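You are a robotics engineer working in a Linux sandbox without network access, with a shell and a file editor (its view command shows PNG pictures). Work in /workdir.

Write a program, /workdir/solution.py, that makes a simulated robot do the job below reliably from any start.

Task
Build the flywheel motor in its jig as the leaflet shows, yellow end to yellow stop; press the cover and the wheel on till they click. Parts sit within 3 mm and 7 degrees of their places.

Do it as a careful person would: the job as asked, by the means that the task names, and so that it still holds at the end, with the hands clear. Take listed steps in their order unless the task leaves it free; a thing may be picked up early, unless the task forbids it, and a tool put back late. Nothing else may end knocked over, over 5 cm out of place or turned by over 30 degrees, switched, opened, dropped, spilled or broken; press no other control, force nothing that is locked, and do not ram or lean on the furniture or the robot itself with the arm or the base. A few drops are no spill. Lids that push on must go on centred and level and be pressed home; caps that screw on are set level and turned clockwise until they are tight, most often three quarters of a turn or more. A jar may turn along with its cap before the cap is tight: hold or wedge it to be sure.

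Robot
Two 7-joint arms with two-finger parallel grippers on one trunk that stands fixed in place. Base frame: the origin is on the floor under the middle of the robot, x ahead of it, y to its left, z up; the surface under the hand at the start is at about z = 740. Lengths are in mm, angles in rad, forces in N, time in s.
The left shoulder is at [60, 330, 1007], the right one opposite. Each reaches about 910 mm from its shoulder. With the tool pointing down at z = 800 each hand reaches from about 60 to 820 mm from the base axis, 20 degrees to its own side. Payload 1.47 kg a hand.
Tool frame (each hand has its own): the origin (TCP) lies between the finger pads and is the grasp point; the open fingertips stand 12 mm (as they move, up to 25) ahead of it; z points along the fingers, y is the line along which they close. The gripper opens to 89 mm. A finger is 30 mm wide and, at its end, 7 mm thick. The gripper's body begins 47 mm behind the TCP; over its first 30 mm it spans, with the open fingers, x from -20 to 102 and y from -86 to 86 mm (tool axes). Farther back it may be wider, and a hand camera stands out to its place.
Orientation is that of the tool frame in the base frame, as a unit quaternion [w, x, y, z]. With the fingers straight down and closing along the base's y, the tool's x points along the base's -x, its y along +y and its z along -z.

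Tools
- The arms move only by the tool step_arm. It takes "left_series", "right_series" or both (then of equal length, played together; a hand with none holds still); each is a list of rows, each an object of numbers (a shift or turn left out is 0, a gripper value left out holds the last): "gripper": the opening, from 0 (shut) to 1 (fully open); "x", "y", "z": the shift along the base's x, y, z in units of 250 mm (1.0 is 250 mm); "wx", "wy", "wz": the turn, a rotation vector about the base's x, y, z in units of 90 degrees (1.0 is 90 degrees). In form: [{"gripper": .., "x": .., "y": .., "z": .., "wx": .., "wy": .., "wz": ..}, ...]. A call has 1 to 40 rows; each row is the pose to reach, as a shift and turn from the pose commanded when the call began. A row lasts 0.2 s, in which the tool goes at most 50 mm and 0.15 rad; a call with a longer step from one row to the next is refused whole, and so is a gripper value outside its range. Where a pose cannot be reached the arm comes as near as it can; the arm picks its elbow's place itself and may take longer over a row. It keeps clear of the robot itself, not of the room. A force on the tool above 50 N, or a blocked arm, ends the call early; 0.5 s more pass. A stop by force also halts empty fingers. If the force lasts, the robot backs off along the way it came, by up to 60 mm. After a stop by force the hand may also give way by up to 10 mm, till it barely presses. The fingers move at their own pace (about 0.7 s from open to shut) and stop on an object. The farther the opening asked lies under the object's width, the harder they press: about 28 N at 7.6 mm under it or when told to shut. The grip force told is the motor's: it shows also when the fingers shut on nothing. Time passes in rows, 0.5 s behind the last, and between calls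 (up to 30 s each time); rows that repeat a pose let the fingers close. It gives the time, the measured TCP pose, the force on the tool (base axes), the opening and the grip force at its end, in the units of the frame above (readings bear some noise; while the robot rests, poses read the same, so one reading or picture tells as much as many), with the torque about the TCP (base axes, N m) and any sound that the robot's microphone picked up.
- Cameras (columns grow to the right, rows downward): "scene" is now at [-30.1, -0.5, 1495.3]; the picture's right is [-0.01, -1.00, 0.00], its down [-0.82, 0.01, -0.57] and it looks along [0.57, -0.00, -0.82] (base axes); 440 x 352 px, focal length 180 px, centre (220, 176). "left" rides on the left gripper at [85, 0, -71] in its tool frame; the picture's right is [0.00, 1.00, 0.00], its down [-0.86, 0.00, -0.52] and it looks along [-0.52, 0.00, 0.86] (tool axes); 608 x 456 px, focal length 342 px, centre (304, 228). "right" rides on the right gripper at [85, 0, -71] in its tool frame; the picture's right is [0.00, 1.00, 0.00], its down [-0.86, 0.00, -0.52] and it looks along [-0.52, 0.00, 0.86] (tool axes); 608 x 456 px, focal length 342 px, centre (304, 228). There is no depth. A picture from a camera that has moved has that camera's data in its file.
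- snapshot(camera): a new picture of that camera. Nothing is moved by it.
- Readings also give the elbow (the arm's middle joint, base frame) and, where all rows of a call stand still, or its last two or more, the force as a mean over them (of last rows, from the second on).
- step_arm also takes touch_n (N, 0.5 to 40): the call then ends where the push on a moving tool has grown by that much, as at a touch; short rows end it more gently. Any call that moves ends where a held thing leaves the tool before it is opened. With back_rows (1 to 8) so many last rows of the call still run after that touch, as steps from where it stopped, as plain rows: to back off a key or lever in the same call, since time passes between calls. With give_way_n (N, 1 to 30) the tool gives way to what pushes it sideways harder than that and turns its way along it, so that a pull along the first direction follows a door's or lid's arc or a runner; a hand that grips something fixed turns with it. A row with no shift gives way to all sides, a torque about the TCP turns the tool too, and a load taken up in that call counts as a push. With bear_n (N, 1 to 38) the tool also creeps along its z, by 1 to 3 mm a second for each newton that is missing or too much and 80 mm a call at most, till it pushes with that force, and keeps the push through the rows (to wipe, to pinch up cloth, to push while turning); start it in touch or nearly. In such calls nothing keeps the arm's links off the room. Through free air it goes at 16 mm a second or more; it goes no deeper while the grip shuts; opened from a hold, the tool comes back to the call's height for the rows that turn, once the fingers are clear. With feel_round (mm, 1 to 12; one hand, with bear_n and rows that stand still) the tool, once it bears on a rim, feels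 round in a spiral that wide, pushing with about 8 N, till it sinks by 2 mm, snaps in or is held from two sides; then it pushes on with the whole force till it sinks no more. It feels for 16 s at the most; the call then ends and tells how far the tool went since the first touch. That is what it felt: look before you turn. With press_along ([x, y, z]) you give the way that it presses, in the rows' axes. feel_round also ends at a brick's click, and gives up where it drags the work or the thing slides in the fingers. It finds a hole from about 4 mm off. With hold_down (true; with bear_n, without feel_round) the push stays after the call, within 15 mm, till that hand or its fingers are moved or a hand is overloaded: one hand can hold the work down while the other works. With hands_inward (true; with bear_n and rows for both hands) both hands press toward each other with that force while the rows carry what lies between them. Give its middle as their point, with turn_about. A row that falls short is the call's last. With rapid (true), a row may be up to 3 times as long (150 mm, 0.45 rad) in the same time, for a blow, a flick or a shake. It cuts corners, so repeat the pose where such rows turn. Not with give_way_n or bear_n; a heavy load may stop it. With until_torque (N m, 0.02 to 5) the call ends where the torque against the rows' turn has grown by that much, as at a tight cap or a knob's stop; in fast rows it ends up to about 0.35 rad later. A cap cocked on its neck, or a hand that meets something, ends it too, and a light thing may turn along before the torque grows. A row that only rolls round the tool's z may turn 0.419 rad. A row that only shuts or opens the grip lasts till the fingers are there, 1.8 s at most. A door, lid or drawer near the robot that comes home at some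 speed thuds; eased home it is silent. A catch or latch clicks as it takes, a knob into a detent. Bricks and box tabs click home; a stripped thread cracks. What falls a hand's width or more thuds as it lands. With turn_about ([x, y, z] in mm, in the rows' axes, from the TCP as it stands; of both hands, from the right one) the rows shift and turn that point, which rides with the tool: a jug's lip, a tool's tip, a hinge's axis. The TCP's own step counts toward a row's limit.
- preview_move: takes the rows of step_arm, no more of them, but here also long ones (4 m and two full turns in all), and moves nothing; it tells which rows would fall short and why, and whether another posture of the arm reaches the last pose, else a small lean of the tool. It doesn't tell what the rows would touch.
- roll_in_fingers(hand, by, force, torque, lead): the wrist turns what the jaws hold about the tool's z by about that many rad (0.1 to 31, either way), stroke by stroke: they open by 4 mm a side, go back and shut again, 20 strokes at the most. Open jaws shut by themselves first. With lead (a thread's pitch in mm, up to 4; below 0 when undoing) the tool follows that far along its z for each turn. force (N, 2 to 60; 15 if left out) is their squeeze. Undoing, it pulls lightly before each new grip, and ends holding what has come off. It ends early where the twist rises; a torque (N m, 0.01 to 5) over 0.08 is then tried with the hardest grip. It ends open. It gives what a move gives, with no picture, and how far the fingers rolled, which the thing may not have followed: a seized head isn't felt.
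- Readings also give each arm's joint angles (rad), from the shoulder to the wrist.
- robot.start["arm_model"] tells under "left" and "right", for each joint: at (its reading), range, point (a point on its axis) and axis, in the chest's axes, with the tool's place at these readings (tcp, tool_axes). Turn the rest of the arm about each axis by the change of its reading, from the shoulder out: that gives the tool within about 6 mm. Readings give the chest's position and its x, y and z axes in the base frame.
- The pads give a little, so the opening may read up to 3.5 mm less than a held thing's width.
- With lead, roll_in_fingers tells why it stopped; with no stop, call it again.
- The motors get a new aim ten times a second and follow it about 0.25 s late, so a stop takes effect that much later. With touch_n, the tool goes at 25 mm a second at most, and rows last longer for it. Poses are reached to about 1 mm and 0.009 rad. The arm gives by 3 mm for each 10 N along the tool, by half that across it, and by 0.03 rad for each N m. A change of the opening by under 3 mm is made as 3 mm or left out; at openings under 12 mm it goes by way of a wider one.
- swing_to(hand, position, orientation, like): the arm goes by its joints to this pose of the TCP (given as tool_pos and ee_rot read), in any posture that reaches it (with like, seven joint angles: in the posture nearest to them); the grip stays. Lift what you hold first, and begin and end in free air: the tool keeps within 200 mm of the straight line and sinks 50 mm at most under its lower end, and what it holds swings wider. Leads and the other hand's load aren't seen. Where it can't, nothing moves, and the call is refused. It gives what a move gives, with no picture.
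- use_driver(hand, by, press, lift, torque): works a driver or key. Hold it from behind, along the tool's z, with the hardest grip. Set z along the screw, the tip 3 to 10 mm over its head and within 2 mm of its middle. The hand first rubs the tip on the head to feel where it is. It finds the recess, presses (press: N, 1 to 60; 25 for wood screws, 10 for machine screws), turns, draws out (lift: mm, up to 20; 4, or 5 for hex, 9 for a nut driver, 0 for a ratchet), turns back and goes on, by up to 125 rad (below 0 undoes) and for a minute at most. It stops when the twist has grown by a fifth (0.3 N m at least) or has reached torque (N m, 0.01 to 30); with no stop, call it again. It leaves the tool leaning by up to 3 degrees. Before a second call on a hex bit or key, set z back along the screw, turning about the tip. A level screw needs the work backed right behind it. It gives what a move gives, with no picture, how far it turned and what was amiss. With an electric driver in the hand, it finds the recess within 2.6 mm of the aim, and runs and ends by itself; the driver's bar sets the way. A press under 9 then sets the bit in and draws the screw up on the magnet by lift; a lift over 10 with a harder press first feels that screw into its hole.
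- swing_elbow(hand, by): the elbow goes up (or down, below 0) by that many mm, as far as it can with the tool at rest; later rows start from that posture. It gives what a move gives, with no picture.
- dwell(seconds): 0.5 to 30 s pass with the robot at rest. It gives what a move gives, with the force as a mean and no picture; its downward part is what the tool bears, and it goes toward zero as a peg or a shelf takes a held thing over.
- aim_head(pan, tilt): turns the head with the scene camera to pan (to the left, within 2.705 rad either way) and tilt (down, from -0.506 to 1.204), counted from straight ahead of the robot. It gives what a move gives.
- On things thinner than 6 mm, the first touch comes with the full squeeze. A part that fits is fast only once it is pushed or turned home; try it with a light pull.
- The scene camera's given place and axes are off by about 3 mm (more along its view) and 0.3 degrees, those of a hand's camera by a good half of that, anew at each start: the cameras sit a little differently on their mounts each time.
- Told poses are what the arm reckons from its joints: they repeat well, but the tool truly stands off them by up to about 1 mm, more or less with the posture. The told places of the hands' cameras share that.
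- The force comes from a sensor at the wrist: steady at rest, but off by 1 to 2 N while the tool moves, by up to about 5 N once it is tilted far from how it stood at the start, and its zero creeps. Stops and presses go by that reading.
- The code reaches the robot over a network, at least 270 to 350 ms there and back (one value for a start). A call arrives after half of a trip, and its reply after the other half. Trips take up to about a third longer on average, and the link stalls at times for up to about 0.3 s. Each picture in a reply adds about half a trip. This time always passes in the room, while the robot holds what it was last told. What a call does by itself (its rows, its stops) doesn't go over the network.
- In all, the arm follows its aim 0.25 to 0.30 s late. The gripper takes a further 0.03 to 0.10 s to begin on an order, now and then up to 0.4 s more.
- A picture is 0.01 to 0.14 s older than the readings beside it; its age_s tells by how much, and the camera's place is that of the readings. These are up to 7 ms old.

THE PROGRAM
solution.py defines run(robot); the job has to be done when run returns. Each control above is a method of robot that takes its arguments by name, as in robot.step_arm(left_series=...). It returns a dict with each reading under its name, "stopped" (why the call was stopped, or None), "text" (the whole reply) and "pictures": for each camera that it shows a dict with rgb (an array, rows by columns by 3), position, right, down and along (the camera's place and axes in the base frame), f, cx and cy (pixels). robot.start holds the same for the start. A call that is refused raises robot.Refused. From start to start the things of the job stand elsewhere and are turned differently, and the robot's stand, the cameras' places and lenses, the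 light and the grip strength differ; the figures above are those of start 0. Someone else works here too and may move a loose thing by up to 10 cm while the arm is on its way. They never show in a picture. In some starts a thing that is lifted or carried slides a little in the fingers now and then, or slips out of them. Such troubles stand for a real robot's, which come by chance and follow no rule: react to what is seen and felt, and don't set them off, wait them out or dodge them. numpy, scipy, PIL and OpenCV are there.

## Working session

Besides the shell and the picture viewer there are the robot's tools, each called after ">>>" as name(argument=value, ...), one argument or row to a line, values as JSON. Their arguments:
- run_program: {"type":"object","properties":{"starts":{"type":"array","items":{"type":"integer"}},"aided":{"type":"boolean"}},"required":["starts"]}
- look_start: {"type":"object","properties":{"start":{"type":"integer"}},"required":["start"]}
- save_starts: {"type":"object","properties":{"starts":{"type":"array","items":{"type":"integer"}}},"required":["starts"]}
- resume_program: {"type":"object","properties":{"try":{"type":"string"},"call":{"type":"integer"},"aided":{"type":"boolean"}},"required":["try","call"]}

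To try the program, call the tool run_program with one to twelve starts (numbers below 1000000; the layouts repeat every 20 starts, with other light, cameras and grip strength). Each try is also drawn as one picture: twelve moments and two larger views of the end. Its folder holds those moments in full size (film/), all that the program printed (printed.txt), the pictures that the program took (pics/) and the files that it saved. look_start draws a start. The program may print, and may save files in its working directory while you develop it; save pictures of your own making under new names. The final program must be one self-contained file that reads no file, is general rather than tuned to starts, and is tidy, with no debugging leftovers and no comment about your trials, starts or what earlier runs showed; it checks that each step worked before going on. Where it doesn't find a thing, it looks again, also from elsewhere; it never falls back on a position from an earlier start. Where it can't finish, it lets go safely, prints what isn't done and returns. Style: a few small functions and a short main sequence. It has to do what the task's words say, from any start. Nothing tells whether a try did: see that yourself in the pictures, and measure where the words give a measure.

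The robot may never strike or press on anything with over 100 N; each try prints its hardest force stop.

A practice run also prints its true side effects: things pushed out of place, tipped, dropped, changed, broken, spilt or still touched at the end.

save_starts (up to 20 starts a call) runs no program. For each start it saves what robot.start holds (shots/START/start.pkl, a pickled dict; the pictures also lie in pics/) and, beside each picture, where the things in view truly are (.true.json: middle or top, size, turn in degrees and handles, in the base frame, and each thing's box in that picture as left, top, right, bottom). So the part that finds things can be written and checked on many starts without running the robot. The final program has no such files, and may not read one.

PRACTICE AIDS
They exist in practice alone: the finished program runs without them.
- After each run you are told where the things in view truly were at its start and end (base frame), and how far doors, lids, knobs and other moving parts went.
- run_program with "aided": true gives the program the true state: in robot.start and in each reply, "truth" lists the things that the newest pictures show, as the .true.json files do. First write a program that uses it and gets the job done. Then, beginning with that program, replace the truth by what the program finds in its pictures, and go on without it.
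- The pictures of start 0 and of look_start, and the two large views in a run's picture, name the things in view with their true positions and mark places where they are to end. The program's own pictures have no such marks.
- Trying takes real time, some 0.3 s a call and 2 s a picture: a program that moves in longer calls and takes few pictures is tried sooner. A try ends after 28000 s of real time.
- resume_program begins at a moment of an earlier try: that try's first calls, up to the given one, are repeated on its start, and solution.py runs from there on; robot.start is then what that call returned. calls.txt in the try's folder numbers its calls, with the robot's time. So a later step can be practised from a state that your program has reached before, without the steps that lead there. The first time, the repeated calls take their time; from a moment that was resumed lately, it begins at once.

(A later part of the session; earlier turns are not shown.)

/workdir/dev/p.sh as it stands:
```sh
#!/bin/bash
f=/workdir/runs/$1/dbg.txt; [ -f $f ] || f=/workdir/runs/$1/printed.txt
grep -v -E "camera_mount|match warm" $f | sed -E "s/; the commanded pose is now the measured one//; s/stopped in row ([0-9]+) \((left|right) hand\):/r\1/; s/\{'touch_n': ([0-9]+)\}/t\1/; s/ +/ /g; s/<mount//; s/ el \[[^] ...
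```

```bash
cd /workdir; cat src/build.sh; sed -n 1,380p src/main.py
```

```text
#!/bin/bash
cd /workdir/src
if [ "$1" = clean ]; then cp main.py ../solution.py; else cat main.py debug.py > ../solution.py; fi
"""Builds the flywheel motor in its jig: case, flywheel, gears, collar, cover, wheel.

Lengths are in mm and yaws in degrees. A pose is [x, y, z, yaw], with z at the thing's underside.
The jig, the case and the cover have their x along their length, away from the yellow end.
"""
from collections import namedtuple
from contextlib import suppress
from itertools import product

import cv2
import numpy as np
from scipy.ndimage import map_coordinates
from scipy.optimize import least_squares
from scipy.spatial.transform import Rotation

# ---------------------------------------------------------------- the things

TABLE, MAT, PLATE = 740.0, 744.0, 750.0
PINS = [(-33.8, 0.0), (-11.2, 3.1), (11.3, -1.2), (33.9, 0.0)]
ATTEMPTS = 8

# kind: what it looks like; rest: the level it lies on; grip: the fingertips' height on it;
# width: where it is gripped; seat: its place in the case; entry: how far along the jig from there
# it comes in (0: from the side); low and high: the levels at which it clears what lies on the table
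# and what stands in the jig.
Part = namedtuple("Part", "name kind side rest grip width seat entry low high snaps")
PARTS = [
    Part("case", "case", "left", TABLE, 1.5, 54, (0, 0, 0), 0, 780, 780, False),
    Part("flywheel", "flywheel", "right", MAT, 6.5, 11, (*PINS[0], 3.6), 0, 780, 789, False),
    Part("first gear", "gear", "right", MAT, 5.5, 11, (*PINS[1], 10.9), 0, 780, 789, False),
    Part("second gear", "gear", "right", MAT, 5.5, 11, (*PINS[2], 16.2), 0, 780, 789, False),
    Part("drive gear", "drive gear", "right", MAT, 11, 8, (*PINS[3], 20.8), 90, 780, 794, False),
    Part("collar", "collar", "right", MAT, 4, 12, (*PINS[0], 18.8), 0, 780, 802, False),
    Part("cover", "cover", "left", TABLE, 12, 47, (0, 0, 4.3), -120, 770, 810, True),
    Part("wheel", "wheel", "right", MAT, 2, 46, (*PINS[3], 38.2), 90, 768, 808, True),
]
HEIGHTS = {"cover": 32, "wheel": 15}
# The grips that stand a toppled part up: the height on it, the hand's yaw, and its lean before and after.
REGRIPS = {"collar": [(6, -180, 0, 63)], "wheel": [(13, -90, -20, 70), (23, -90, 0, 60)]}

# A patch of one tint: its height on the thing, its size (a diameter, or length and width) and
# the widths of the bands inside and outside its edge that are compared.
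Patch = namedtuple("Patch", "tint height size inside outside")
LOOKS = {
    "jig": [Patch("wood", 10, (175, 99), 18, 12)],
    "case": [Patch("dark", 7, (120, 54), 27, 14)],
    "tray": [Patch("green", 4, 190, 95, 0)],
    "cover": [Patch("haze", 29, (120, 52), 26, 14)],
    "flywheel": [Patch("brass", 12, 13, 7, 10), Patch("steel", 7, 34, 8, 0)],
    "gear": [Patch("white", 4, 34, 9, 7), Patch("steel", 12, 12, 6, 0)],
    "drive gear": [Patch("red", 4, 34, 17, 7)],
    "collar": [Patch("blue", 8, 14, 7, 6)],
    "wheel": [Patch("yellow", 15, 27, 14, 8), Patch("dark", 15, 44, 7, 0)],
}
# What gives a round part's axis exactly, also between the fingers.
MARKS = {
    "flywheel": Patch("shade", 15, 4.2, 2.1, 1.6),
    "gear": Patch("shade", 13.4, 4.2, 2.1, 1.6),
    "drive gear": Patch("red", 2.7, 35, 3, 3),
    "collar": Patch("shade", 12, 4.2, 2.1, 1.6),
    "wheel": Patch("yellow", 15, 27, 2, 2),
}
# The hole that shows on top of a standing collar, and of an upturned wheel.
HOLES = {"collar": MARKS["collar"], "wheel": Patch("shade", 15, 7, 3.5, 3)}


def box(length, width, low, high, x=0.0):
    return np.array([[x + i * length / 2, j * width / 2, z] for i in (-1, 1) for j in (-1, 1) for z in (low, high)])


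# The boxes whose outlines give an oblong thing's pose exactly.
BOXES = {
    "jig": [("warm", box(175, 98.7, 0, 10))],
    "case": [("shade", box(119.4, 53.8, 0, 9)), ("warm", box(3.8, 24.4, 9, 9.2, x=-58.3))],
    "cover": [("cool", box(112.6, 46.8, 0, 32))],
}

# What tells the two ends apart (the yellow stop, the yellow end, the hole), and its x.
ENDS = {
    "jig": (Patch("warm", 17, 5, 3, 0), -63.5),
    "case": (Patch("warm", 9, (24, 4), 2, 3), -58.3),
    "cover": (Patch("shade", 31, 10, 5, 4), PINS[3][0]),
}

# Each tint is a function of the logs of red/green, blue/green and brightness, less the table's.
TINTS = {
    "wood": lambda r, b, l: np.clip((r - b - 0.15) / 0.25, 0, 1),
    "dark": lambda r, b, l: np.clip((-l - 0.2) / 0.45, 0, 1),
    "haze": lambda r, b, l: 1.7 * np.clip(np.minimum((b - r + 0.03) / 0.13, (l + 0.7) / 0.2), 0, 1),
    "yellow": lambda r, b, l: np.clip(np.minimum((r - b - 0.3) / 0.3, (0.6 - r) / 0.15), 0, 1),
    "white": lambda r, b, l: np.clip((l + r + b) / 0.45, -1.5, 1.5),
    "brass": lambda r, b, l: np.clip(np.minimum((r - b - 0.08) / 0.3, (0.6 - r) / 0.15), 0, 1),
    "steel": lambda r, b, l: np.clip(np.minimum((0.5 - abs(r - b)) / 0.3, (l + 1.1) / 0.4), 0, 1),
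    "green": lambda r, b, l: np.clip(-np.maximum(r, b) / 0.1, 0, 1),
    "red": lambda r, b, l: np.clip((r - 0.3) / 0.3, 0, 1),
    "blue": lambda r, b, l: np.clip((b - r - 0.15) / 0.35, 0, 1),
    "shade": lambda r, b, l: -2 * np.exp(l / 2),
    "warm": lambda r, b, l: r - b,
    "cool": lambda r, b, l: np.clip(b - r, -0.05, 0.3),
}

# ---------------------------------------------------------------- the hand and its camera, in tool axes

DOWN = Rotation.from_euler("y", 180, degrees=True)
CAMERA_PLACE = np.array([85.0, 0.0, -71.0])
CAMERA_AXES = np.array([[0, 1, 0], [-0.8559, 0, -0.5172], [-0.5172, 0, 0.8559]])
OPEN = 89.0
GRIP_YAW = -90
# An elbow-up posture of the parked arm, from which the wrist has room to turn.
POSTURES = {"left": [0.5, -0.3, -0.3, 1.8, -0.1, 1.7, -2.2], "right": [1.1, -0.5, -0.7, 1.7, -0.3, 1.8, -1.9]}
# The outline of one open finger, and the part of the picture that it fills.
FINGER_EDGES = np.array([
    [[15, -52.16, -2], [15, -52.13, 8]], [[15, -51, 10.4], [15, -46.8, 10.39]],
    [[9.7, -44.4, 10.2], [-9, -44.4, 10.13]], [[-14.1, -44.4, 5.5], [-14.15, -44.4, -15]],
    [[10, -56.86, -16], [10, -56.76, -3.5]]])
FINGER_PIXELS = np.array([[115, 272], [160, 272], [190, 345], [150, 456], [0, 456], [0, 400]])
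# From where a part is looked for in turn: how far ahead of and before its expected place, how
# high, and how far round that place.
VIEWPOINTS = [(0, 50, 1000, 120), (-40, 160, 1040, 120), (0, -60, 1040, 220), (-100, 60, 1060, 260),
              (-80, 300, 1060, 260)]


class Trouble(Exception):
    """The job cannot go on."""


def turn(yaw):
    return Rotation.from_euler("z", yaw, degrees=True)


def pointing(yaw, lean=0):
    """The tool's orientation. A lean swings the fingers from straight down, lifting the camera."""
    return Rotation.from_euler("ZY", [yaw, lean], degrees=True) * DOWN


def placed(pose, points):
    return pose[:3] + turn(pose[3]).apply(points)


def shifted(pose, by):
    return np.r_[placed(pose, by), pose[3]]


def apart(a, b):
    return np.hypot(*(a[:2] - b[:2]))


def fingertip(opening):
    """How far the fingertips stand ahead of the TCP."""
    return np.sqrt(55 ** 2 - (opening / 2 - 9) ** 2) - 29.7


# ---------------------------------------------------------------- seeing

class View:
    """A picture with its camera's place and axes (rows: right, down, along)."""

    def __init__(self, picture, place, axes, table_colour=None):
        self.place, self.axes = np.array(place, float), np.array(axes, float)
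        self.f, self.centre = picture["f"], np.array([picture["cx"], picture["cy"]]) - 0.5
        red, green, blue = cv2.split(np.log(cv2.GaussianBlur(np.float32(picture["rgb"]), (0, 0), 0.8) + 8))
        self.colours = np.dstack([red - green, blue - green, green])
        if table_colour is None:
            table_colour = np.nanmedian(self.plan(self.colours, [520, 0], TABLE, 250, 4), (0, 1))
        self.table_colour = table_colour
        self.colours -= table_colour

    def project(self, points):
        seen = (points - self.place) @ self.axes.T
        return self.centre + self.f * seen[..., :2] / np.maximum(seen[..., 2:], 1)

    def tint(self, name):
        return TINTS[name](*cv2.split(self.colours))

    def hide(self, pixels):
        cv2.fillConvexPoly(self.colours, cv2.convexHull(np.int32(pixels)), (np.nan,) * 3)

    def plan(self, image, middle, z, reach, cell):
        """The image laid on the level z, indexed [x, y] round middle; NaN where it is not seen."""
        steps = np.arange(-round(reach / cell), round(reach / cell) + 1) * cell
        points = np.stack(np.meshgrid(middle[0] + steps, middle[1] + steps, z, indexing="ij"), -1)
        pixels = np.float32(self.project(points[:, :, 0]))
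        return cv2.remap(image, pixels, None, cv2.INTER_LINEAR, borderValue=(np.nan,) * 3)


def sample(image, pixels):
    return map_coordinates(image, [pixels[..., 1], pixels[..., 0]], order=1, cval=np.nan)


def bands(patch, yaw, cell):
    """Averaging kernels for the band inside a patch's edge and for the band outside it."""
    n = int((np.linalg.norm(patch.size) / 2 + patch.outside) / cell) + 1
    x, y = np.mgrid[-n:n + 1, -n:n + 1] * cell
    if np.isscalar(patch.size):
        beyond = np.hypot(x, y) - patch.size / 2
    else:
        own = (x + 1j * y) * np.exp(-1j * np.radians(yaw))
        beyond = np.maximum(abs(own.real) - patch.size[0] / 2, abs(own.imag) - patch.size[1] / 2)
    for low, high in (-patch.inside, 0), (0, patch.outside):
        band = np.clip((beyond - low) / cell + 0.5, 0, 1) - np.clip((beyond - high) / cell + 0.5, 0, 1)
        yield np.float32(band / max(band.sum(), 1))


def match(views, patches, near, reach, cell):
    """The pose within reach of near at which all views show all patches best, and its score."""
    span = reach + max(np.linalg.norm(p.size) / 2 + p.outside for p in patches)
    plans = [(p, v.plan(v.tint(p.tint), near, near[2] + p.height, span, cell)) for p in patches for v in views]
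    n = len(plans[0][1]) // 2
    offsets = np.mgrid[-n:n + 1, -n:n + 1] * cell
    pose, best = None, -np.inf
    for yaw in [GRIP_YAW] if np.isscalar(patches[0].size) else range(0, 180, 5):
        score = np.where(np.hypot(*offsets) <= reach, np.inf, -9)
        for patch, plan in plans:
            inner, outer = bands(patch, yaw, cell)
            score = np.minimum(score, cv2.filter2D(np.nan_to_num(plan, nan=-1), -1, inner)
                               - cv2.filter2D(np.nan_to_num(plan, nan=1), -1, outer))
        if score.max() > best:
            best = score.max()
            _, hills = cv2.connectedComponents(np.uint8(score >= best - 0.08 * abs(best)))
            pose = np.r_[near[:2] + offsets[:, hills == hills.flat[score.argmax()]].mean(1), near[2], yaw]
    return pose, best


def triangulate(views, mark, near):
    """The pose of a round part, from where each view shows its mark."""
    rays = [match([view], [mark], near, 4, 0.2)[0][:3] + [0, 0, mark.height] - view.place for view in views]
    across = [np.eye(3) - np.outer(ray, ray) / (ray @ ray) for ray in rays]
    point = np.linalg.solve(sum(across), sum(a @ view.place for a, view in zip(across, views)))
    return np.r_[point - [0, 0, mark.height], near[3]]


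def edge_points(view, edges):
    """Points along edges (n x 2 x 3), and the picture's direction to the left of the edge at each."""
    points, normals = [], []
    for start, end in edges:
        du, dv = view.project(end) - view.project(start)
        count = int(np.clip(np.hypot(du, dv) / 3, 1, 40))
        points.append(start + (end - start) * (np.arange(count)[:, None] + 0.5) / count)
        normals.append(np.tile([dv, -du] / np.hypot(du, dv), (count, 1)))
    return np.concatenate(points), np.concatenate(normals)


def steepest_fall(image, pixels, normals, reach):
    """How far along each normal the image falls most steeply; NaN where it does not fall."""
    steps = np.arange(-reach - 1, reach + 1.1, 0.5)
    profile = sample(image, pixels[:, None] + normals[:, None] * steps[:, None])
    fall = np.nan_to_num(profile[:, :-2] - profile[:, 2:])
    k, rows = fall[:, 1:-1].argmax(1) + 1, np.arange(len(fall))
    before, peak, after = fall[rows, k - 1], fall[rows, k], fall[rows, k + 1]
    between = np.clip(0.5 * (after - before) / np.maximum(2 * peak - before - after, 1e-6), -1, 1)
    return np.where(peak > 0, steps[k + 1] + 0.5 * between, np.nan)


def fit_edges(outlines, pivot, slack):
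    """Shifts and turns outlines (view, tint, edges) about pivot onto the pictures' edges.

    slack is the expected size of the three shifts and turns (rad). Returns these, and the
    share of the outlines that was seen.
    """
    views, images = zip(*((view, view.tint(tint)) for view, tint, _ in outlines))
    points, normals = zip(*(edge_points(view, edges) for view, _, edges in outlines))
    owner = np.concatenate([np.full(len(p), k) for k, p in enumerate(points)])
    normals, scale = np.concatenate(normals), np.r_[slack, 0.5]

    def pixels(change):
        motion = change * scale
        moved = [pivot + motion[:3] + Rotation.from_rotvec(motion[3:6]).apply(p - pivot) for p in points]
        return np.concatenate([view.project(p) for view, p in zip(views, moved)]) + normals * motion[6]

    def misfit(change):
        return np.r_[np.nan_to_num(((pixels(change) - found) * normals).sum(1), nan=9), 0.3 * change]

    change = np.zeros(7)
    for reach in 16, 8, 3, 2:
        found = pixels(change)
        for k, image in enumerate(images):
            own = owner == k
            found[own] += normals[own] * steepest_fall(image, found[own], normals[own], reach)[:, None]
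        change = least_squares(misfit, change, loss="cauchy", f_scale=reach / 6).x
    return (change * scale)[:6], np.mean(abs(misfit(change)[:-7]) < 0.7)


def fit_boxes(views, kind, pose, flat=True):
    """An oblong thing's exact pose, and the share of its outline that was seen."""
    outlines = []
    for view, (tint, corners) in product(views, BOXES[kind]):
        corners = placed(pose, corners)
        hull = corners[cv2.convexHull(np.float32(view.project(corners)), returnPoints=False).ravel()]
        outlines.append((view, tint, np.stack([hull, np.roll(hull, -1, 0)], 1)))
    motion, share = fit_edges(outlines, pose[:3], [3, 3, 0, 0, 0, 0.05] if flat else [3, 3, 3, 0.1, 0.1, 0.05])
    return pose + [*motion[:3], np.degrees(motion[5])], share


def camera_mount(picture):
    """The hand camera's place and axes, from how it sees the open fingers, and the share seen."""
    view = View(picture, CAMERA_PLACE, CAMERA_AXES, table_colour=np.float32([0, 0, 5]))
    edges = np.concatenate([FINGER_EDGES, FINGER_EDGES[:, ::-1] * [1, -1, 1]])
    return fit_edges([(view, "shade", edges)], CAMERA_PLACE, [3, 3, 3, 0.003, 0.003, 0.003])


def right_way_round(views, kind, pose):
    """The pose, turned round if its yellow end or its hole says so; None if that is unclear."""
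    (patch, x), poses = ENDS[kind], [pose, pose + [0, 0, 0, 180]]
    contrasts = [sum(match([view], [patch], placed(trial, [x, 0, 0]), 3, 0.5)[1] for view in views) for trial in poses]
    return poses[np.argmax(contrasts)] if np.ptp(contrasts) > 0.02 else None


def sight(views, part, near, reach, levels):
    """A part's best match on any of these levels, and its score."""
    cell = 3 if part.kind in BOXES else 1.5
    matches = [match(views, LOOKS[part.kind], np.r_[near[:2], z], reach, cell) for z in levels]
    return max(matches, key=lambda found: found[1])


def measure(views, part, near, reach, flat):
    """A part's exact pose, or None if it is not within reach. Unless flat, it may lie askew on anything."""
    pose, score = sight(views, part, near, reach, [part.rest] if flat else TABLE + np.arange(0, 52, 5))
    if score < 0.45:
        return None
    if part.kind not in BOXES:
        mark = LOOKS["collar"][0] if part.kind == "collar" else MARKS[part.kind]  # Its hole may be hidden.
        return triangulate(views, mark, triangulate(views, mark, pose))
    # A shadow at one end draws the match along the part, so the outline is also fitted from either side.
    starts = [shifted(pose, [x, 0, 0]) + [0, 0, 0, yaw] for x, yaw in product((0, -12, 12), (0, 180))]
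    poses, shares = zip(*(fit_boxes(views, part.kind, start, flat) for start in starts))
    pose = next(fit for fit, share in zip(poses, shares) if share > max(shares) - 0.1)
    if flat:
        pose = right_way_round(views, part.kind, pose)
    return None if pose is None else fit_boxes(views, part.kind, pose, flat)[0]


def toppled(views, part, pose):
    """Whether the part is a collar that lies on its side, or a wheel on its back."""
    if part.kind not in HOLES:
        return False
    hole_up = all(match([view], [HOLES[part.kind]], pose, 4, 0.3)[1] > 0.3 for view in views)
    return hole_up == (part.kind == "wheel")


# ---------------------------------------------------------------- moving

class Hand:
    """One arm with its tool pointing down. Its yaw is the direction in which its camera looks."""

    def __init__(self, robot, side):
        self.robot, self.side, self.reply = robot, side, robot.start
        self.sign = 1 if side == "left" else -1
        self.shoulder = np.array([60, 330 * self.sign])
        self.mounts, self.table_colour = [], None
        self.table_colour = self.view(robot.start["pictures"][side]).table_colour
        self.aim, self.aim_rotation = self.place, self.rotation
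        self.take_stock()

    @property
    def place(self):
        return np.array(self.reply[self.side + "_tool_pos"], float)

    @property
    def rotation(self):
        return Rotation.from_quat(np.roll(self.reply[self.side + "_ee_rot"], -1))

    @property
    def opening(self):
        return self.reply[self.side + "_opening"]

    @property
    def gripping(self):
        return self.opening > 1 and self.reply[self.side + "_grasp_force"] > 5

    def view(self, picture):
        if self.opening > OPEN - 1 and len(self.mounts) < 7:
            mount, share = camera_mount(picture)
            if share > 0.9:
                self.mounts.append(mount)
        mount = np.median(self.mounts, 0) if self.mounts else np.zeros(6)
        twist = Rotation.from_rotvec(mount[3:]).inv()
        place = self.place + self.rotation.apply(CAMERA_PLACE - twist.apply(mount[:3]))
        return View(picture, place, (self.rotation * twist).apply(CAMERA_AXES), self.table_colour)

    def look(self):
```

```bash
cd /workdir; sed -n 380,760p src/main.py
```

```text
    def look(self):
        view = self.view(self.robot.snapshot(camera=self.side)["pictures"][self.side])
        if self.opening > OPEN - 1:
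            view.hide(FINGER_PIXELS)
            view.hide([608, 0] + FINGER_PIXELS * [-1, 1])
        return view

    def take_stock(self, trust=1.0):
        """Draws the pose that is taken to be the commanded one toward the measured one."""
        self.aim = self.aim + trust * (self.place - self.aim)
        self.aim_rotation = Rotation.concatenate([self.aim_rotation, self.rotation]).mean([1 - trust, trust])
        yaw, self.lean, _ = (self.aim_rotation * DOWN.inv()).as_euler("ZYX", degrees=True)
        self.yaw = self.wound(yaw)

    def move(self, to, yaw=None, opening=None, step=45, lean=0, **limits):
        """Goes straight to a place; returns whether it got there without a stop."""
        to, angles = np.array(to, float), np.array([self.yaw, self.lean])
        way, swing = to - self.aim, [self.yaw if yaw is None else yaw, lean] - angles
        count = int(np.clip(np.ceil(max(np.linalg.norm(way) / step, np.linalg.norm(swing) / 7.5)), 1, 38))
        rows = []
        for share in np.arange(1, count + 1) / count:
            rotation = pointing(*angles + share * swing)
            values = np.r_[share * way / 250, (rotation * self.aim_rotation.inv()).as_rotvec() / (np.pi / 2)]
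            rows.append(dict(zip(("x", "y", "z", "wx", "wy", "wz"), values.tolist())))
            if opening is not None:
                rows[-1]["gripper"] = min(opening / OPEN, 1.0)
        self.reply = self.robot.step_arm(**{self.side + "_series": rows + rows[-1:] * 2}, **limits)
        self.aim, self.aim_rotation, (self.yaw, self.lean) = to, rotation, angles + swing
        stopped = self.reply["stopped"]
        if stopped and "row's line" in stopped:
            self.aim = to + way * ((self.place - to) @ way) / (way @ way)
        elif stopped or np.linalg.norm(self.place - to) > 3:
            self.take_stock()
            return False
        return not stopped

    def level(self, z, **how):
        return self.move([*self.aim[:2], z], **how)

    def grip(self, opening):
        self.move(self.aim, opening=opening, lean=self.lean)

    def release(self):
        if self.gripping:
            self.grip(self.opening + 11)

    def feel_round(self):
        self.reply = self.robot.step_arm(**{self.side + "_series": [{}] * 3}, bear_n=5, feel_round=4)
        self.take_stock()

    def travel(self, to, yaw=None, opening=None):
        """Goes to a place with the empty hand, above everything on the table."""
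        high = max(to[2], 850)
        for _ in range(3):
            if ((self.aim[2] > 840 or self.level(850)) and self.move([*to[:2], high], yaw, opening)
                    and (high == to[2] or self.move(to, step=20))):
                return self.take_stock(0.4)
            if "force" in (self.reply["stopped"] or ""):
                break
        raise Trouble(f"the {self.side} arm was stopped on its way")

    def park(self):
        """Goes up and out of the way. It draws back by its joints, which keeps the elbow off the wall."""
        place, yaw = [420, 300 * self.sign, 1180], 45 * self.sign
        self.level(max(self.aim[2], 850))
        self.move([560, 300 * self.sign, 1130], yaw, OPEN)
        orientation = np.roll(pointing(yaw).as_quat(), 1).tolist()
        with suppress(self.robot.Refused):
            self.reply = self.robot.swing_to(hand=self.side, position=place, orientation=orientation,
                                             like=POSTURES[self.side])
        self.take_stock()

    def wound(self, yaw):
        """The same yaw, counted the way that this wrist turns."""
        return self.sign * ((self.sign * yaw + 40) % 360 - 40)

    def holds(self, part):
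        return abs(self.opening - part.width) < 3

    def wrist_yaws(self, pose):
        """The yaw along a pose, and one askew to it, that keep the wrist in its range."""
        least = self.sign * np.degrees(np.arctan2(*(pose[:2] - self.shoulder)[::-1])) + 20
        more = (self.sign * pose[3] - least) % 180
        return self.sign * (least + np.array([more, more - 50 if more > 50 else more + 50]))

    def within_reach(self, place):
        """The nearest place at which the raised hand is clear of the parked one, and its elbow stays in."""
        out = np.clip((place - self.shoulder) * [1, self.sign], [0, -410], [np.inf, 0]) * [1, self.sign]
        return self.shoulder + out * np.clip(np.hypot(*out), 490, 560) / np.hypot(*out)


# ---------------------------------------------------------------- the steps

def overview(robot, kind, near):
    """The rough pose of the jig or the tray, from the head's camera."""
    for pan in 0, -0.3, 0.3:
        robot.aim_head(pan=pan, tilt=0.95)
        picture = robot.snapshot(camera="scene")["pictures"]["scene"]
        scene = View(picture, picture["position"], [picture[axis] for axis in ("right", "down", "along")])
        pose, score = match([scene], LOOKS[kind], np.array([*near, TABLE]), 220, 4)
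        if score > 0.4:
            return pose
    raise Trouble(f"the {kind} is not to be seen")


def survey(hand, jig, back=12, z=850):
    """A view along the jig."""
    yaw = 90 * hand.sign + (jig[3] % 180 - 90)
    hand.travel(placed(np.r_[jig[:2], 0, yaw], [-back, 0, z]), yaw, OPEN)
    return [hand.look()]


def find_jig(robot, hand):
    """The empty jig's pose, the right way round."""
    near = overview(robot, "jig", [530, 0])
    for back, z in (12, 850), (30, 880), (10, 900):
        views = survey(hand, near, back, z)
        pose, share = fit_boxes(views, "jig", match(views, LOOKS["jig"], near, 30, 2)[0])
        jig = right_way_round(views, "jig", pose)
        if share > 0.5 and jig is not None:
            return jig
    raise Trouble("the jig cannot be made out")


def search(hand, part, jig, near, flat):
    """A loose part's rough pose. Two views must agree, so that what the leaflet pictures does not count."""
    found, best, levels = None, 0.5, [part.rest] if flat else [TABLE, TABLE + 8, TABLE + 16]
    for dx, before, z, reach in VIEWPOINTS:
        x, y = hand.within_reach(near[:2] + [dx, -before * hand.sign])
        views = []
        for side in 50, -50:
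            hand.travel([x + side, y, z], 90 * hand.sign, OPEN)
            views.append(hand.look())
            views[-1].hide(views[-1].project(placed(jig, box(120, 54, 10, 50))))
        pose, score = sight(views, part, near, reach + 160 * (part.kind in BOXES), levels)
        if score > best:
            found, best = pose, score
        if best > 0.6:
            break
    if found is None:
        raise Trouble(f"the {part.name} is not to be found")
    hand.park()
    return found


def inspect(hand, part, jig, near):
    """Two close views of a part from different sides, without the mounted parts that look like it."""
    yaw, askew = hand.wrist_yaws(near)
    hand.travel(near[:3] + [0, 0, 70], askew, OPEN)
    views = [hand.look()]
    hand.move(hand.aim, yaw)
    views.append(hand.look())
    for view, mounted in product(views, PARTS[:PARTS.index(part)]):
        if part.kind == "gear" and mounted.kind in MARKS:
            view.hide(view.project(placed(seat_of(mounted, jig), box(12, 12, 10, 15))))
    return views


def locate(hand, part, jig, home, lost_at):
    """A part's exact pose, and the views from above it. It is looked for where it was last seen or held."""
    near, flat = lost_at, lost_at is None
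    last_seen = home if flat else lost_at
    for twist in 0, 0, 45, 45, 90, 90:
        if near is None:
            near = last_seen = search(hand, part, jig, last_seen, flat)
        views = inspect(hand, part, jig, near + [0, 0, 0, twist])
        reach = 30 if part.kind == "gear" and near is not lost_at else 70  # The other gear may lie close by.
        pose = measure(views, part, near, reach, flat)
        if pose is not None and np.linalg.norm(pose[:3] - near[:3]) < 20:
            return pose, views
        near = pose
    raise Trouble(f"the {part.name} cannot be made out")


def straddle(hand, part, pose):
    """Lowers the fingers round a part. Where they land on something beside a round one, tries its other sides."""
    high, low = hand.aim[2], pose[2] + part.grip + fingertip(part.width)
    sides = [] if part.kind in BOXES else list(product((0, 10, -10), (0, 90, 45, -45)))
    for shift, twist in sides + [(0, 0)]:
        yaw = hand.wrist_yaws(pose + [0, 0, 0, twist])[0]
        if hand.aim[2] < high:
            hand.level(high, step=20)
        hand.move(placed(np.r_[pose[:2], high, yaw], [shift, 0, 0]), yaw, part.width + 14)
        if hand.level(low, step=3, touch_n=5) or hand.place[2] < low + 3:
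            return


def pick(hand, part, pose):
    """Grips a part; gives its pose from the tool, or None."""
    straddle(hand, part, pose)
    along = turn(-hand.yaw).apply(pose[:3] - hand.place) * [1, 0, 1]
    hand.grip(0)
    if hand.opening < (1 if part.kind == "case" else part.width - 3):  # The case may be lifted by its pins.
        return None
    if part.kind in BOXES:
        return np.r_[along, pose[3] - hand.yaw]
    axis = match([hand.look()], [MARKS[part.kind]], placed(np.r_[hand.place, hand.yaw], along), 4, 0.2)[0]
    return np.r_[turn(-hand.yaw).apply(axis[:3] - hand.place), 0]


def carry(hand, held, way):
    """Takes a held part along legs (pose, step), rising before each; tells whether it got to the end."""
    for pose, step in way:
        yaw = hand.wound(pose[3] - held[3])
        to = pose[:3] - turn(yaw).apply(held[:3])
        if hand.gripping and to[2] > hand.aim[2] + 2:
            hand.level(to[2], step=10)
        arrived = hand.gripping and hand.move(to, yaw, step=step)
    return arrived and hand.gripping


def lower(hand, z):
    """Lowers the hand gently; tells whether it touched, at the height z or above."""
    return not hand.level(z - 5, step=1.5, touch_n=4)


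def caught(hand):
    """Whether what the hand holds is caught from both sides, as on its pin or in its pocket."""
    hand.level(hand.aim[2] + 2)
    middle, blocked = hand.aim, []
    for side in 7, -7:
        blocked.append(not hand.move(middle + turn(hand.yaw).apply([0, side, 0]), step=0.5, touch_n=3.5))
        hand.move(middle)
    return all(blocked)


def approach(part, start, seat):
    """The way to over a seat: low to the jig's end or along its nearer side, then high and slowly across."""
    (x, y, _), (_, robot_y, _) = turn(-seat[3]).apply([start - seat[:3], -seat[:3]])
    beside = np.copysign(75 + part.width / 2, y if abs(x) < 130 else robot_y)
    if not part.entry:
        stops = [(np.clip(x, -130, 130), beside), (0, beside)]
    else:
        stops = [(part.entry, beside)] * int(x / part.entry < 1) + [(part.entry, 0)]
    legs = [(x, y, part.low, 25) for x, y in stops] + [(0, 0, part.high, 8)]
    return [(np.r_[placed(seat, [x, y, 0])[:2], z, seat[3]], step) for x, y, z, step in legs]


def insert(hand, part, held, seat):
    """Brings a held part over its seat and feels it in; tells whether it got there."""
    way, z = approach(part, hand.place, seat), seat[2] - held[2]
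    if not (carry(hand, held, way) and lower(hand, z)):
        return False
    for _ in range(3):
        before = hand.place[2]
        if before < z + 2 or not hand.holds(part):
            break
        hand.feel_round()
        if hand.place[2] > before - 1:
            break
    # A part that has slid down in the fingers is seated with the hand still high.
    return hand.holds(part) and (hand.place[2] < z + 2 or caught(hand))


def lay_down(hand, part, held, spot):
    """Lays a part down at spot; tells whether it was held all the way."""
    level = max(part.high, hand.aim[2] + held[2] + 20)
    if carry(hand, np.r_[held[:3], 0], [(np.r_[spot[:2], level, hand.wrist_yaws(spot)[0]], 20)]):
        lower(hand, spot[2] - held[2] - 10)
    return hand.gripping


def stand_up(hand, part, pose, spot):
    """Turns a toppled part about the line between the fingers, and sets it down at spot."""
    def go(place, height, yaw, lean, **how):
        grasp = pointing(yaw, lean).apply([-8, 0, fingertip(part.width) - 4.5])
        hand.move(place[:3] + [0, 0, height] - grasp, yaw, lean=lean, **how)

    for height, yaw, before, after in REGRIPS[part.kind]:
        go(pose, 40, yaw, before, opening=part.width + 11)
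        go(pose, height, yaw, before, step=3, touch_n=4)
        hand.grip(0)
        go(pose, 40, yaw, before, step=10)
        pose = np.r_[spot[:2], MAT]
        go(pose, 40, GRIP_YAW, after)
        go(pose, 0, GRIP_YAW, after, step=1.5, touch_n=4)
        hand.release()


def press(hand, part, seat):
    """Presses a part home with the shut fingertips, if it lies right for that; tells whether it clicked."""
    top = seat[2] + HEIGHTS[part.kind] + fingertip(0)
    hand.level(top + 40, step=10)
    hand.move([*seat[:2], top + 40], opening=0)
    for force, step in (5, 3), (22, 1), (32, 1), (39, 1):
        hand.level(top - 28, step=step, touch_n=force)
        clicked = "snap" in hand.reply["text"]
        if clicked or abs(hand.place[2] - top) > 5:
            break
    hand.level(top + 40, step=10)
    return clicked


def seat_of(part, jig):
    return shifted(jig, np.add(part.seat, [0, 0, PLATE - TABLE]))


def mount(hand, part, jig, home):
    """Finds a part and puts it on. One that slips or does not go in is first laid flat where it was."""
    seat = seat_of(part, fit_boxes(survey(hand, jig), "jig", jig)[0])
    lost_at = None
    for _ in range(ATTEMPTS):
        pose, views = locate(hand, part, jig, home, lost_at)
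        if lost_at is None and toppled(views, part, pose):
            stand_up(hand, part, pose, home)
            continue
        if lost_at is None:
            spot = pose
        seated = np.linalg.norm(pose[:3] - seat[:3]) < 3
        held = None if seated else pick(hand, part, pose)
        if hand.holds(part) and lost_at is None:
            seated = insert(hand, part, held, seat)
        laid = held is not None and not seated and lay_down(hand, part, held, spot)
        hand.release()
        if part.snaps and apart(hand.place, seat) < 8:
            seated = press(hand, part, seat)
        if seated:
            return
        lost_at = None if laid else np.r_[hand.place[:2], 780, hand.yaw]
    raise Trouble(f"the {part.name} did not go on")


def run(robot):
    hands = {side: Hand(robot, side) for side in ("left", "right")}
    hand, to_do = hands["left"], list(PARTS)
    try:
        for side in hands:
            hands[side].park()
        tray = overview(robot, "tray", [530, -250])
        jig = find_jig(robot, hand)
        for part in PARTS:
            if hand.side != part.side:
                hand.park()
            hand = hands[part.side]
            mount(hand, part, jig, tray if part.rest == MAT else jig + [-20, 200, 0, 0])
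            to_do.remove(part)
    except (Trouble, robot.Refused) as trouble:
        print(f"Stopped: {trouble}. Not mounted:", ", ".join(part.name for part in to_do))
        if hand.gripping:
            lower(hand, TABLE)
            hand.release()
    hand.park()
```

```bash
cd /workdir; src/build.sh; awk 'length>120' src/main.py; cat src/debug.py; ls; cat dev/ev.sh dev/mkdrop.sh
```

```text
# ======== debugging hooks (development only)
import pickle, sys, inspect as _inspect
np.set_printoptions(precision=2, suppress=True, linewidth=200)
LOG = []
_F = open('dbg.txt', 'w')
def _p(*a): print(*a, file=_F, flush=True)
def _stack():
    fs = [f for f in _inspect.stack(0) if f.filename == _inspect.stack(0)[0].filename and not f.function.startswith('_') and f.function not in ('run', '<module>')]
    part = next((f.frame.f_locals['part'].name for f in fs if 'part' in f.frame.f_locals), '')
    return part + ':' + '<'.join(f.function for f in fs[:3])
_look0 = Hand.look
class _Spy:
    def __init__(self, robot): self.robot = robot
    def snapshot(self, **k): self.r = self.robot.snapshot(**k); return self.r
def _look(self):
    robot = self.robot; spy = self.robot = _Spy(robot); v = _look0(self); self.robot = robot
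    r = spy.r; pic = r['pictures'][self.side]
    LOG.append(dict(tag=_stack(), side=self.side, png=cv2.imencode('.png', pic['rgb'])[1], f=pic['f'], cx=pic['cx'], cy=pic['cy'], place=v.place, axes=v.axes, table=v.table_colour,
                    tool=self.place, q=self.reply[self.side + '_ee_rot'], yaw=self.yaw, opening=self.opening, truth=r.get('truth'), mounts=list(self.mounts)))
    name = {'case': 'motor case', 'cover': 'motor cover', 'first gear': 'double gear', 'second gear': 'double gear', 'wheel': 'road wheel'}; part = LOG[-1]['tag'].split(':')[0]
    T = [t for t in r.get('truth') or [] if t['name'] == name.get(part, part)]
    t = min(T, key=lambda t: apart(np.array(t['centre']), self.place)) if T else None
    _p('  look', len(LOG) - 1, LOG[-1]['tag'], t and 'TRUE %s foot %.0f yaw %.0f tilt %.0f' % (np.int32(t['centre']), t['foot_top_z'][0], t['yaw'], t['tilt']))
    return v
Hand.look = _look
_move0 = Hand.move
def _move(self, to, yaw=None, opening=None, step=45, **kw):
    ok = _move0(self, to, yaw, opening, step, **kw); r = self.reply; k = self.side + '_'
    extra = [l for l in r['text'].split('\n') if l and not l.startswith(('left_', 'right_', 'time_s', 'chest', 'head pan', 'left joints', 'right joints', 'stopped', 'truth'))]
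    stop = (r['stopped'] or '').replace('the force on the tool changed by as much as was asked', 'touch').replace("; the commanded pose now lies on the row's line, as far along as the tool got", '')
    _p('%5.0f %s %-28s to %s yaw %.1f err %s F %s op %.1f/%.0f q %s el %s %s %s %s' % (r['time_s'], self.side[0], _stack()[:28], np.round(to, 1), self.yaw, np.round(self.place - np.array(to), 1), r[k + 'wrist_force'], self.opening, r[k + 'grasp_force'],
          ','.join('%.1f' % q for q in r[k + 'joint angles']), np.round(r[k + 'elbow'])[1:].astype(int), kw or '', stop and 'STOP ' + stop, extra or ''))
    return ok
Hand.move = _move
_feel0 = Hand.feel_round
def _feel(self):
    _feel0(self); r = self.reply
    _p('%5.0f FEEL at' % r['time_s'], self.place, r[self.side + '_wrist_force'], self.opening, (r['stopped'] or '')[:90], [l for l in r['text'].split('\n') if 'first touch' in l or 'heard' in l])
Hand.feel_round = _feel
_park0 = Hand.park
def _park(self):
    _park0(self); r = self.reply
    _p('%5.0f PARK' % r['time_s'], self.side, self.place, round(self.yaw, 1), np.round(r[self.side + '_joint angles'], 1), np.round(r[self.side + '_elbow']), r['stopped'], [l for l in r['text'].split('\n') if 'leant' in l or 'hardest' in l] or '')
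Hand.park = _park
def _wrap(name):
    f = globals()[name]
    def _g(*a, **k):
        out = f(*a, **k)
        if True:
            what = [x if isinstance(x, str) else x.name if isinstance(x, Part) else x[0].tint for x in a if isinstance(x, (str, Part)) or isinstance(x, list) and isinstance(x[0], Patch)]
            _p('     ', name, *what, *[np.round(o, 2) if isinstance(o, (np.ndarray, float, np.floating)) else o for o in (out if isinstance(out, tuple) else [out])])
        return out
    globals()[name] = _g
for _n in ('measure', 'find_jig', 'search', 'pick', 'caught', 'insert', 'lay_down', 'press', 'toppled'): _wrap(_n)
_run0 = run
def run(robot):
    try: _run0(robot)
    finally: pickle.dump(LOG, open('log.pkl', 'wb'))
dev
pics
runs
shots
solution.py
src
start0
view
#!/bin/bash
# irregular events of runs
for d in /workdir/runs/$1_start*; do r=$(basename $d); echo "== $r"; /workdir/dev/p.sh $r | grep -E "FEEL|left the tool|False|level<pick.*STOP|force|None$" | grep -v -E "PARK| look |FEEL.*sank" | sed -E 's/r3 it sank and bears again.*the com/sank/; s/.the (left|right) tool went since the first touch//; s/ F \[[^]]*\]//' | cut -c1-150; done
#!/bin/bash
# usage: mkdrop.sh "'case','flywheel'" "0.1,1.0" seed
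cd /workdir; (cat src/main.py src/debug.py; echo "DROP=[$1]; SPAN=($2); SEED=$3"; cat dev/drop.py) > solution.py
```

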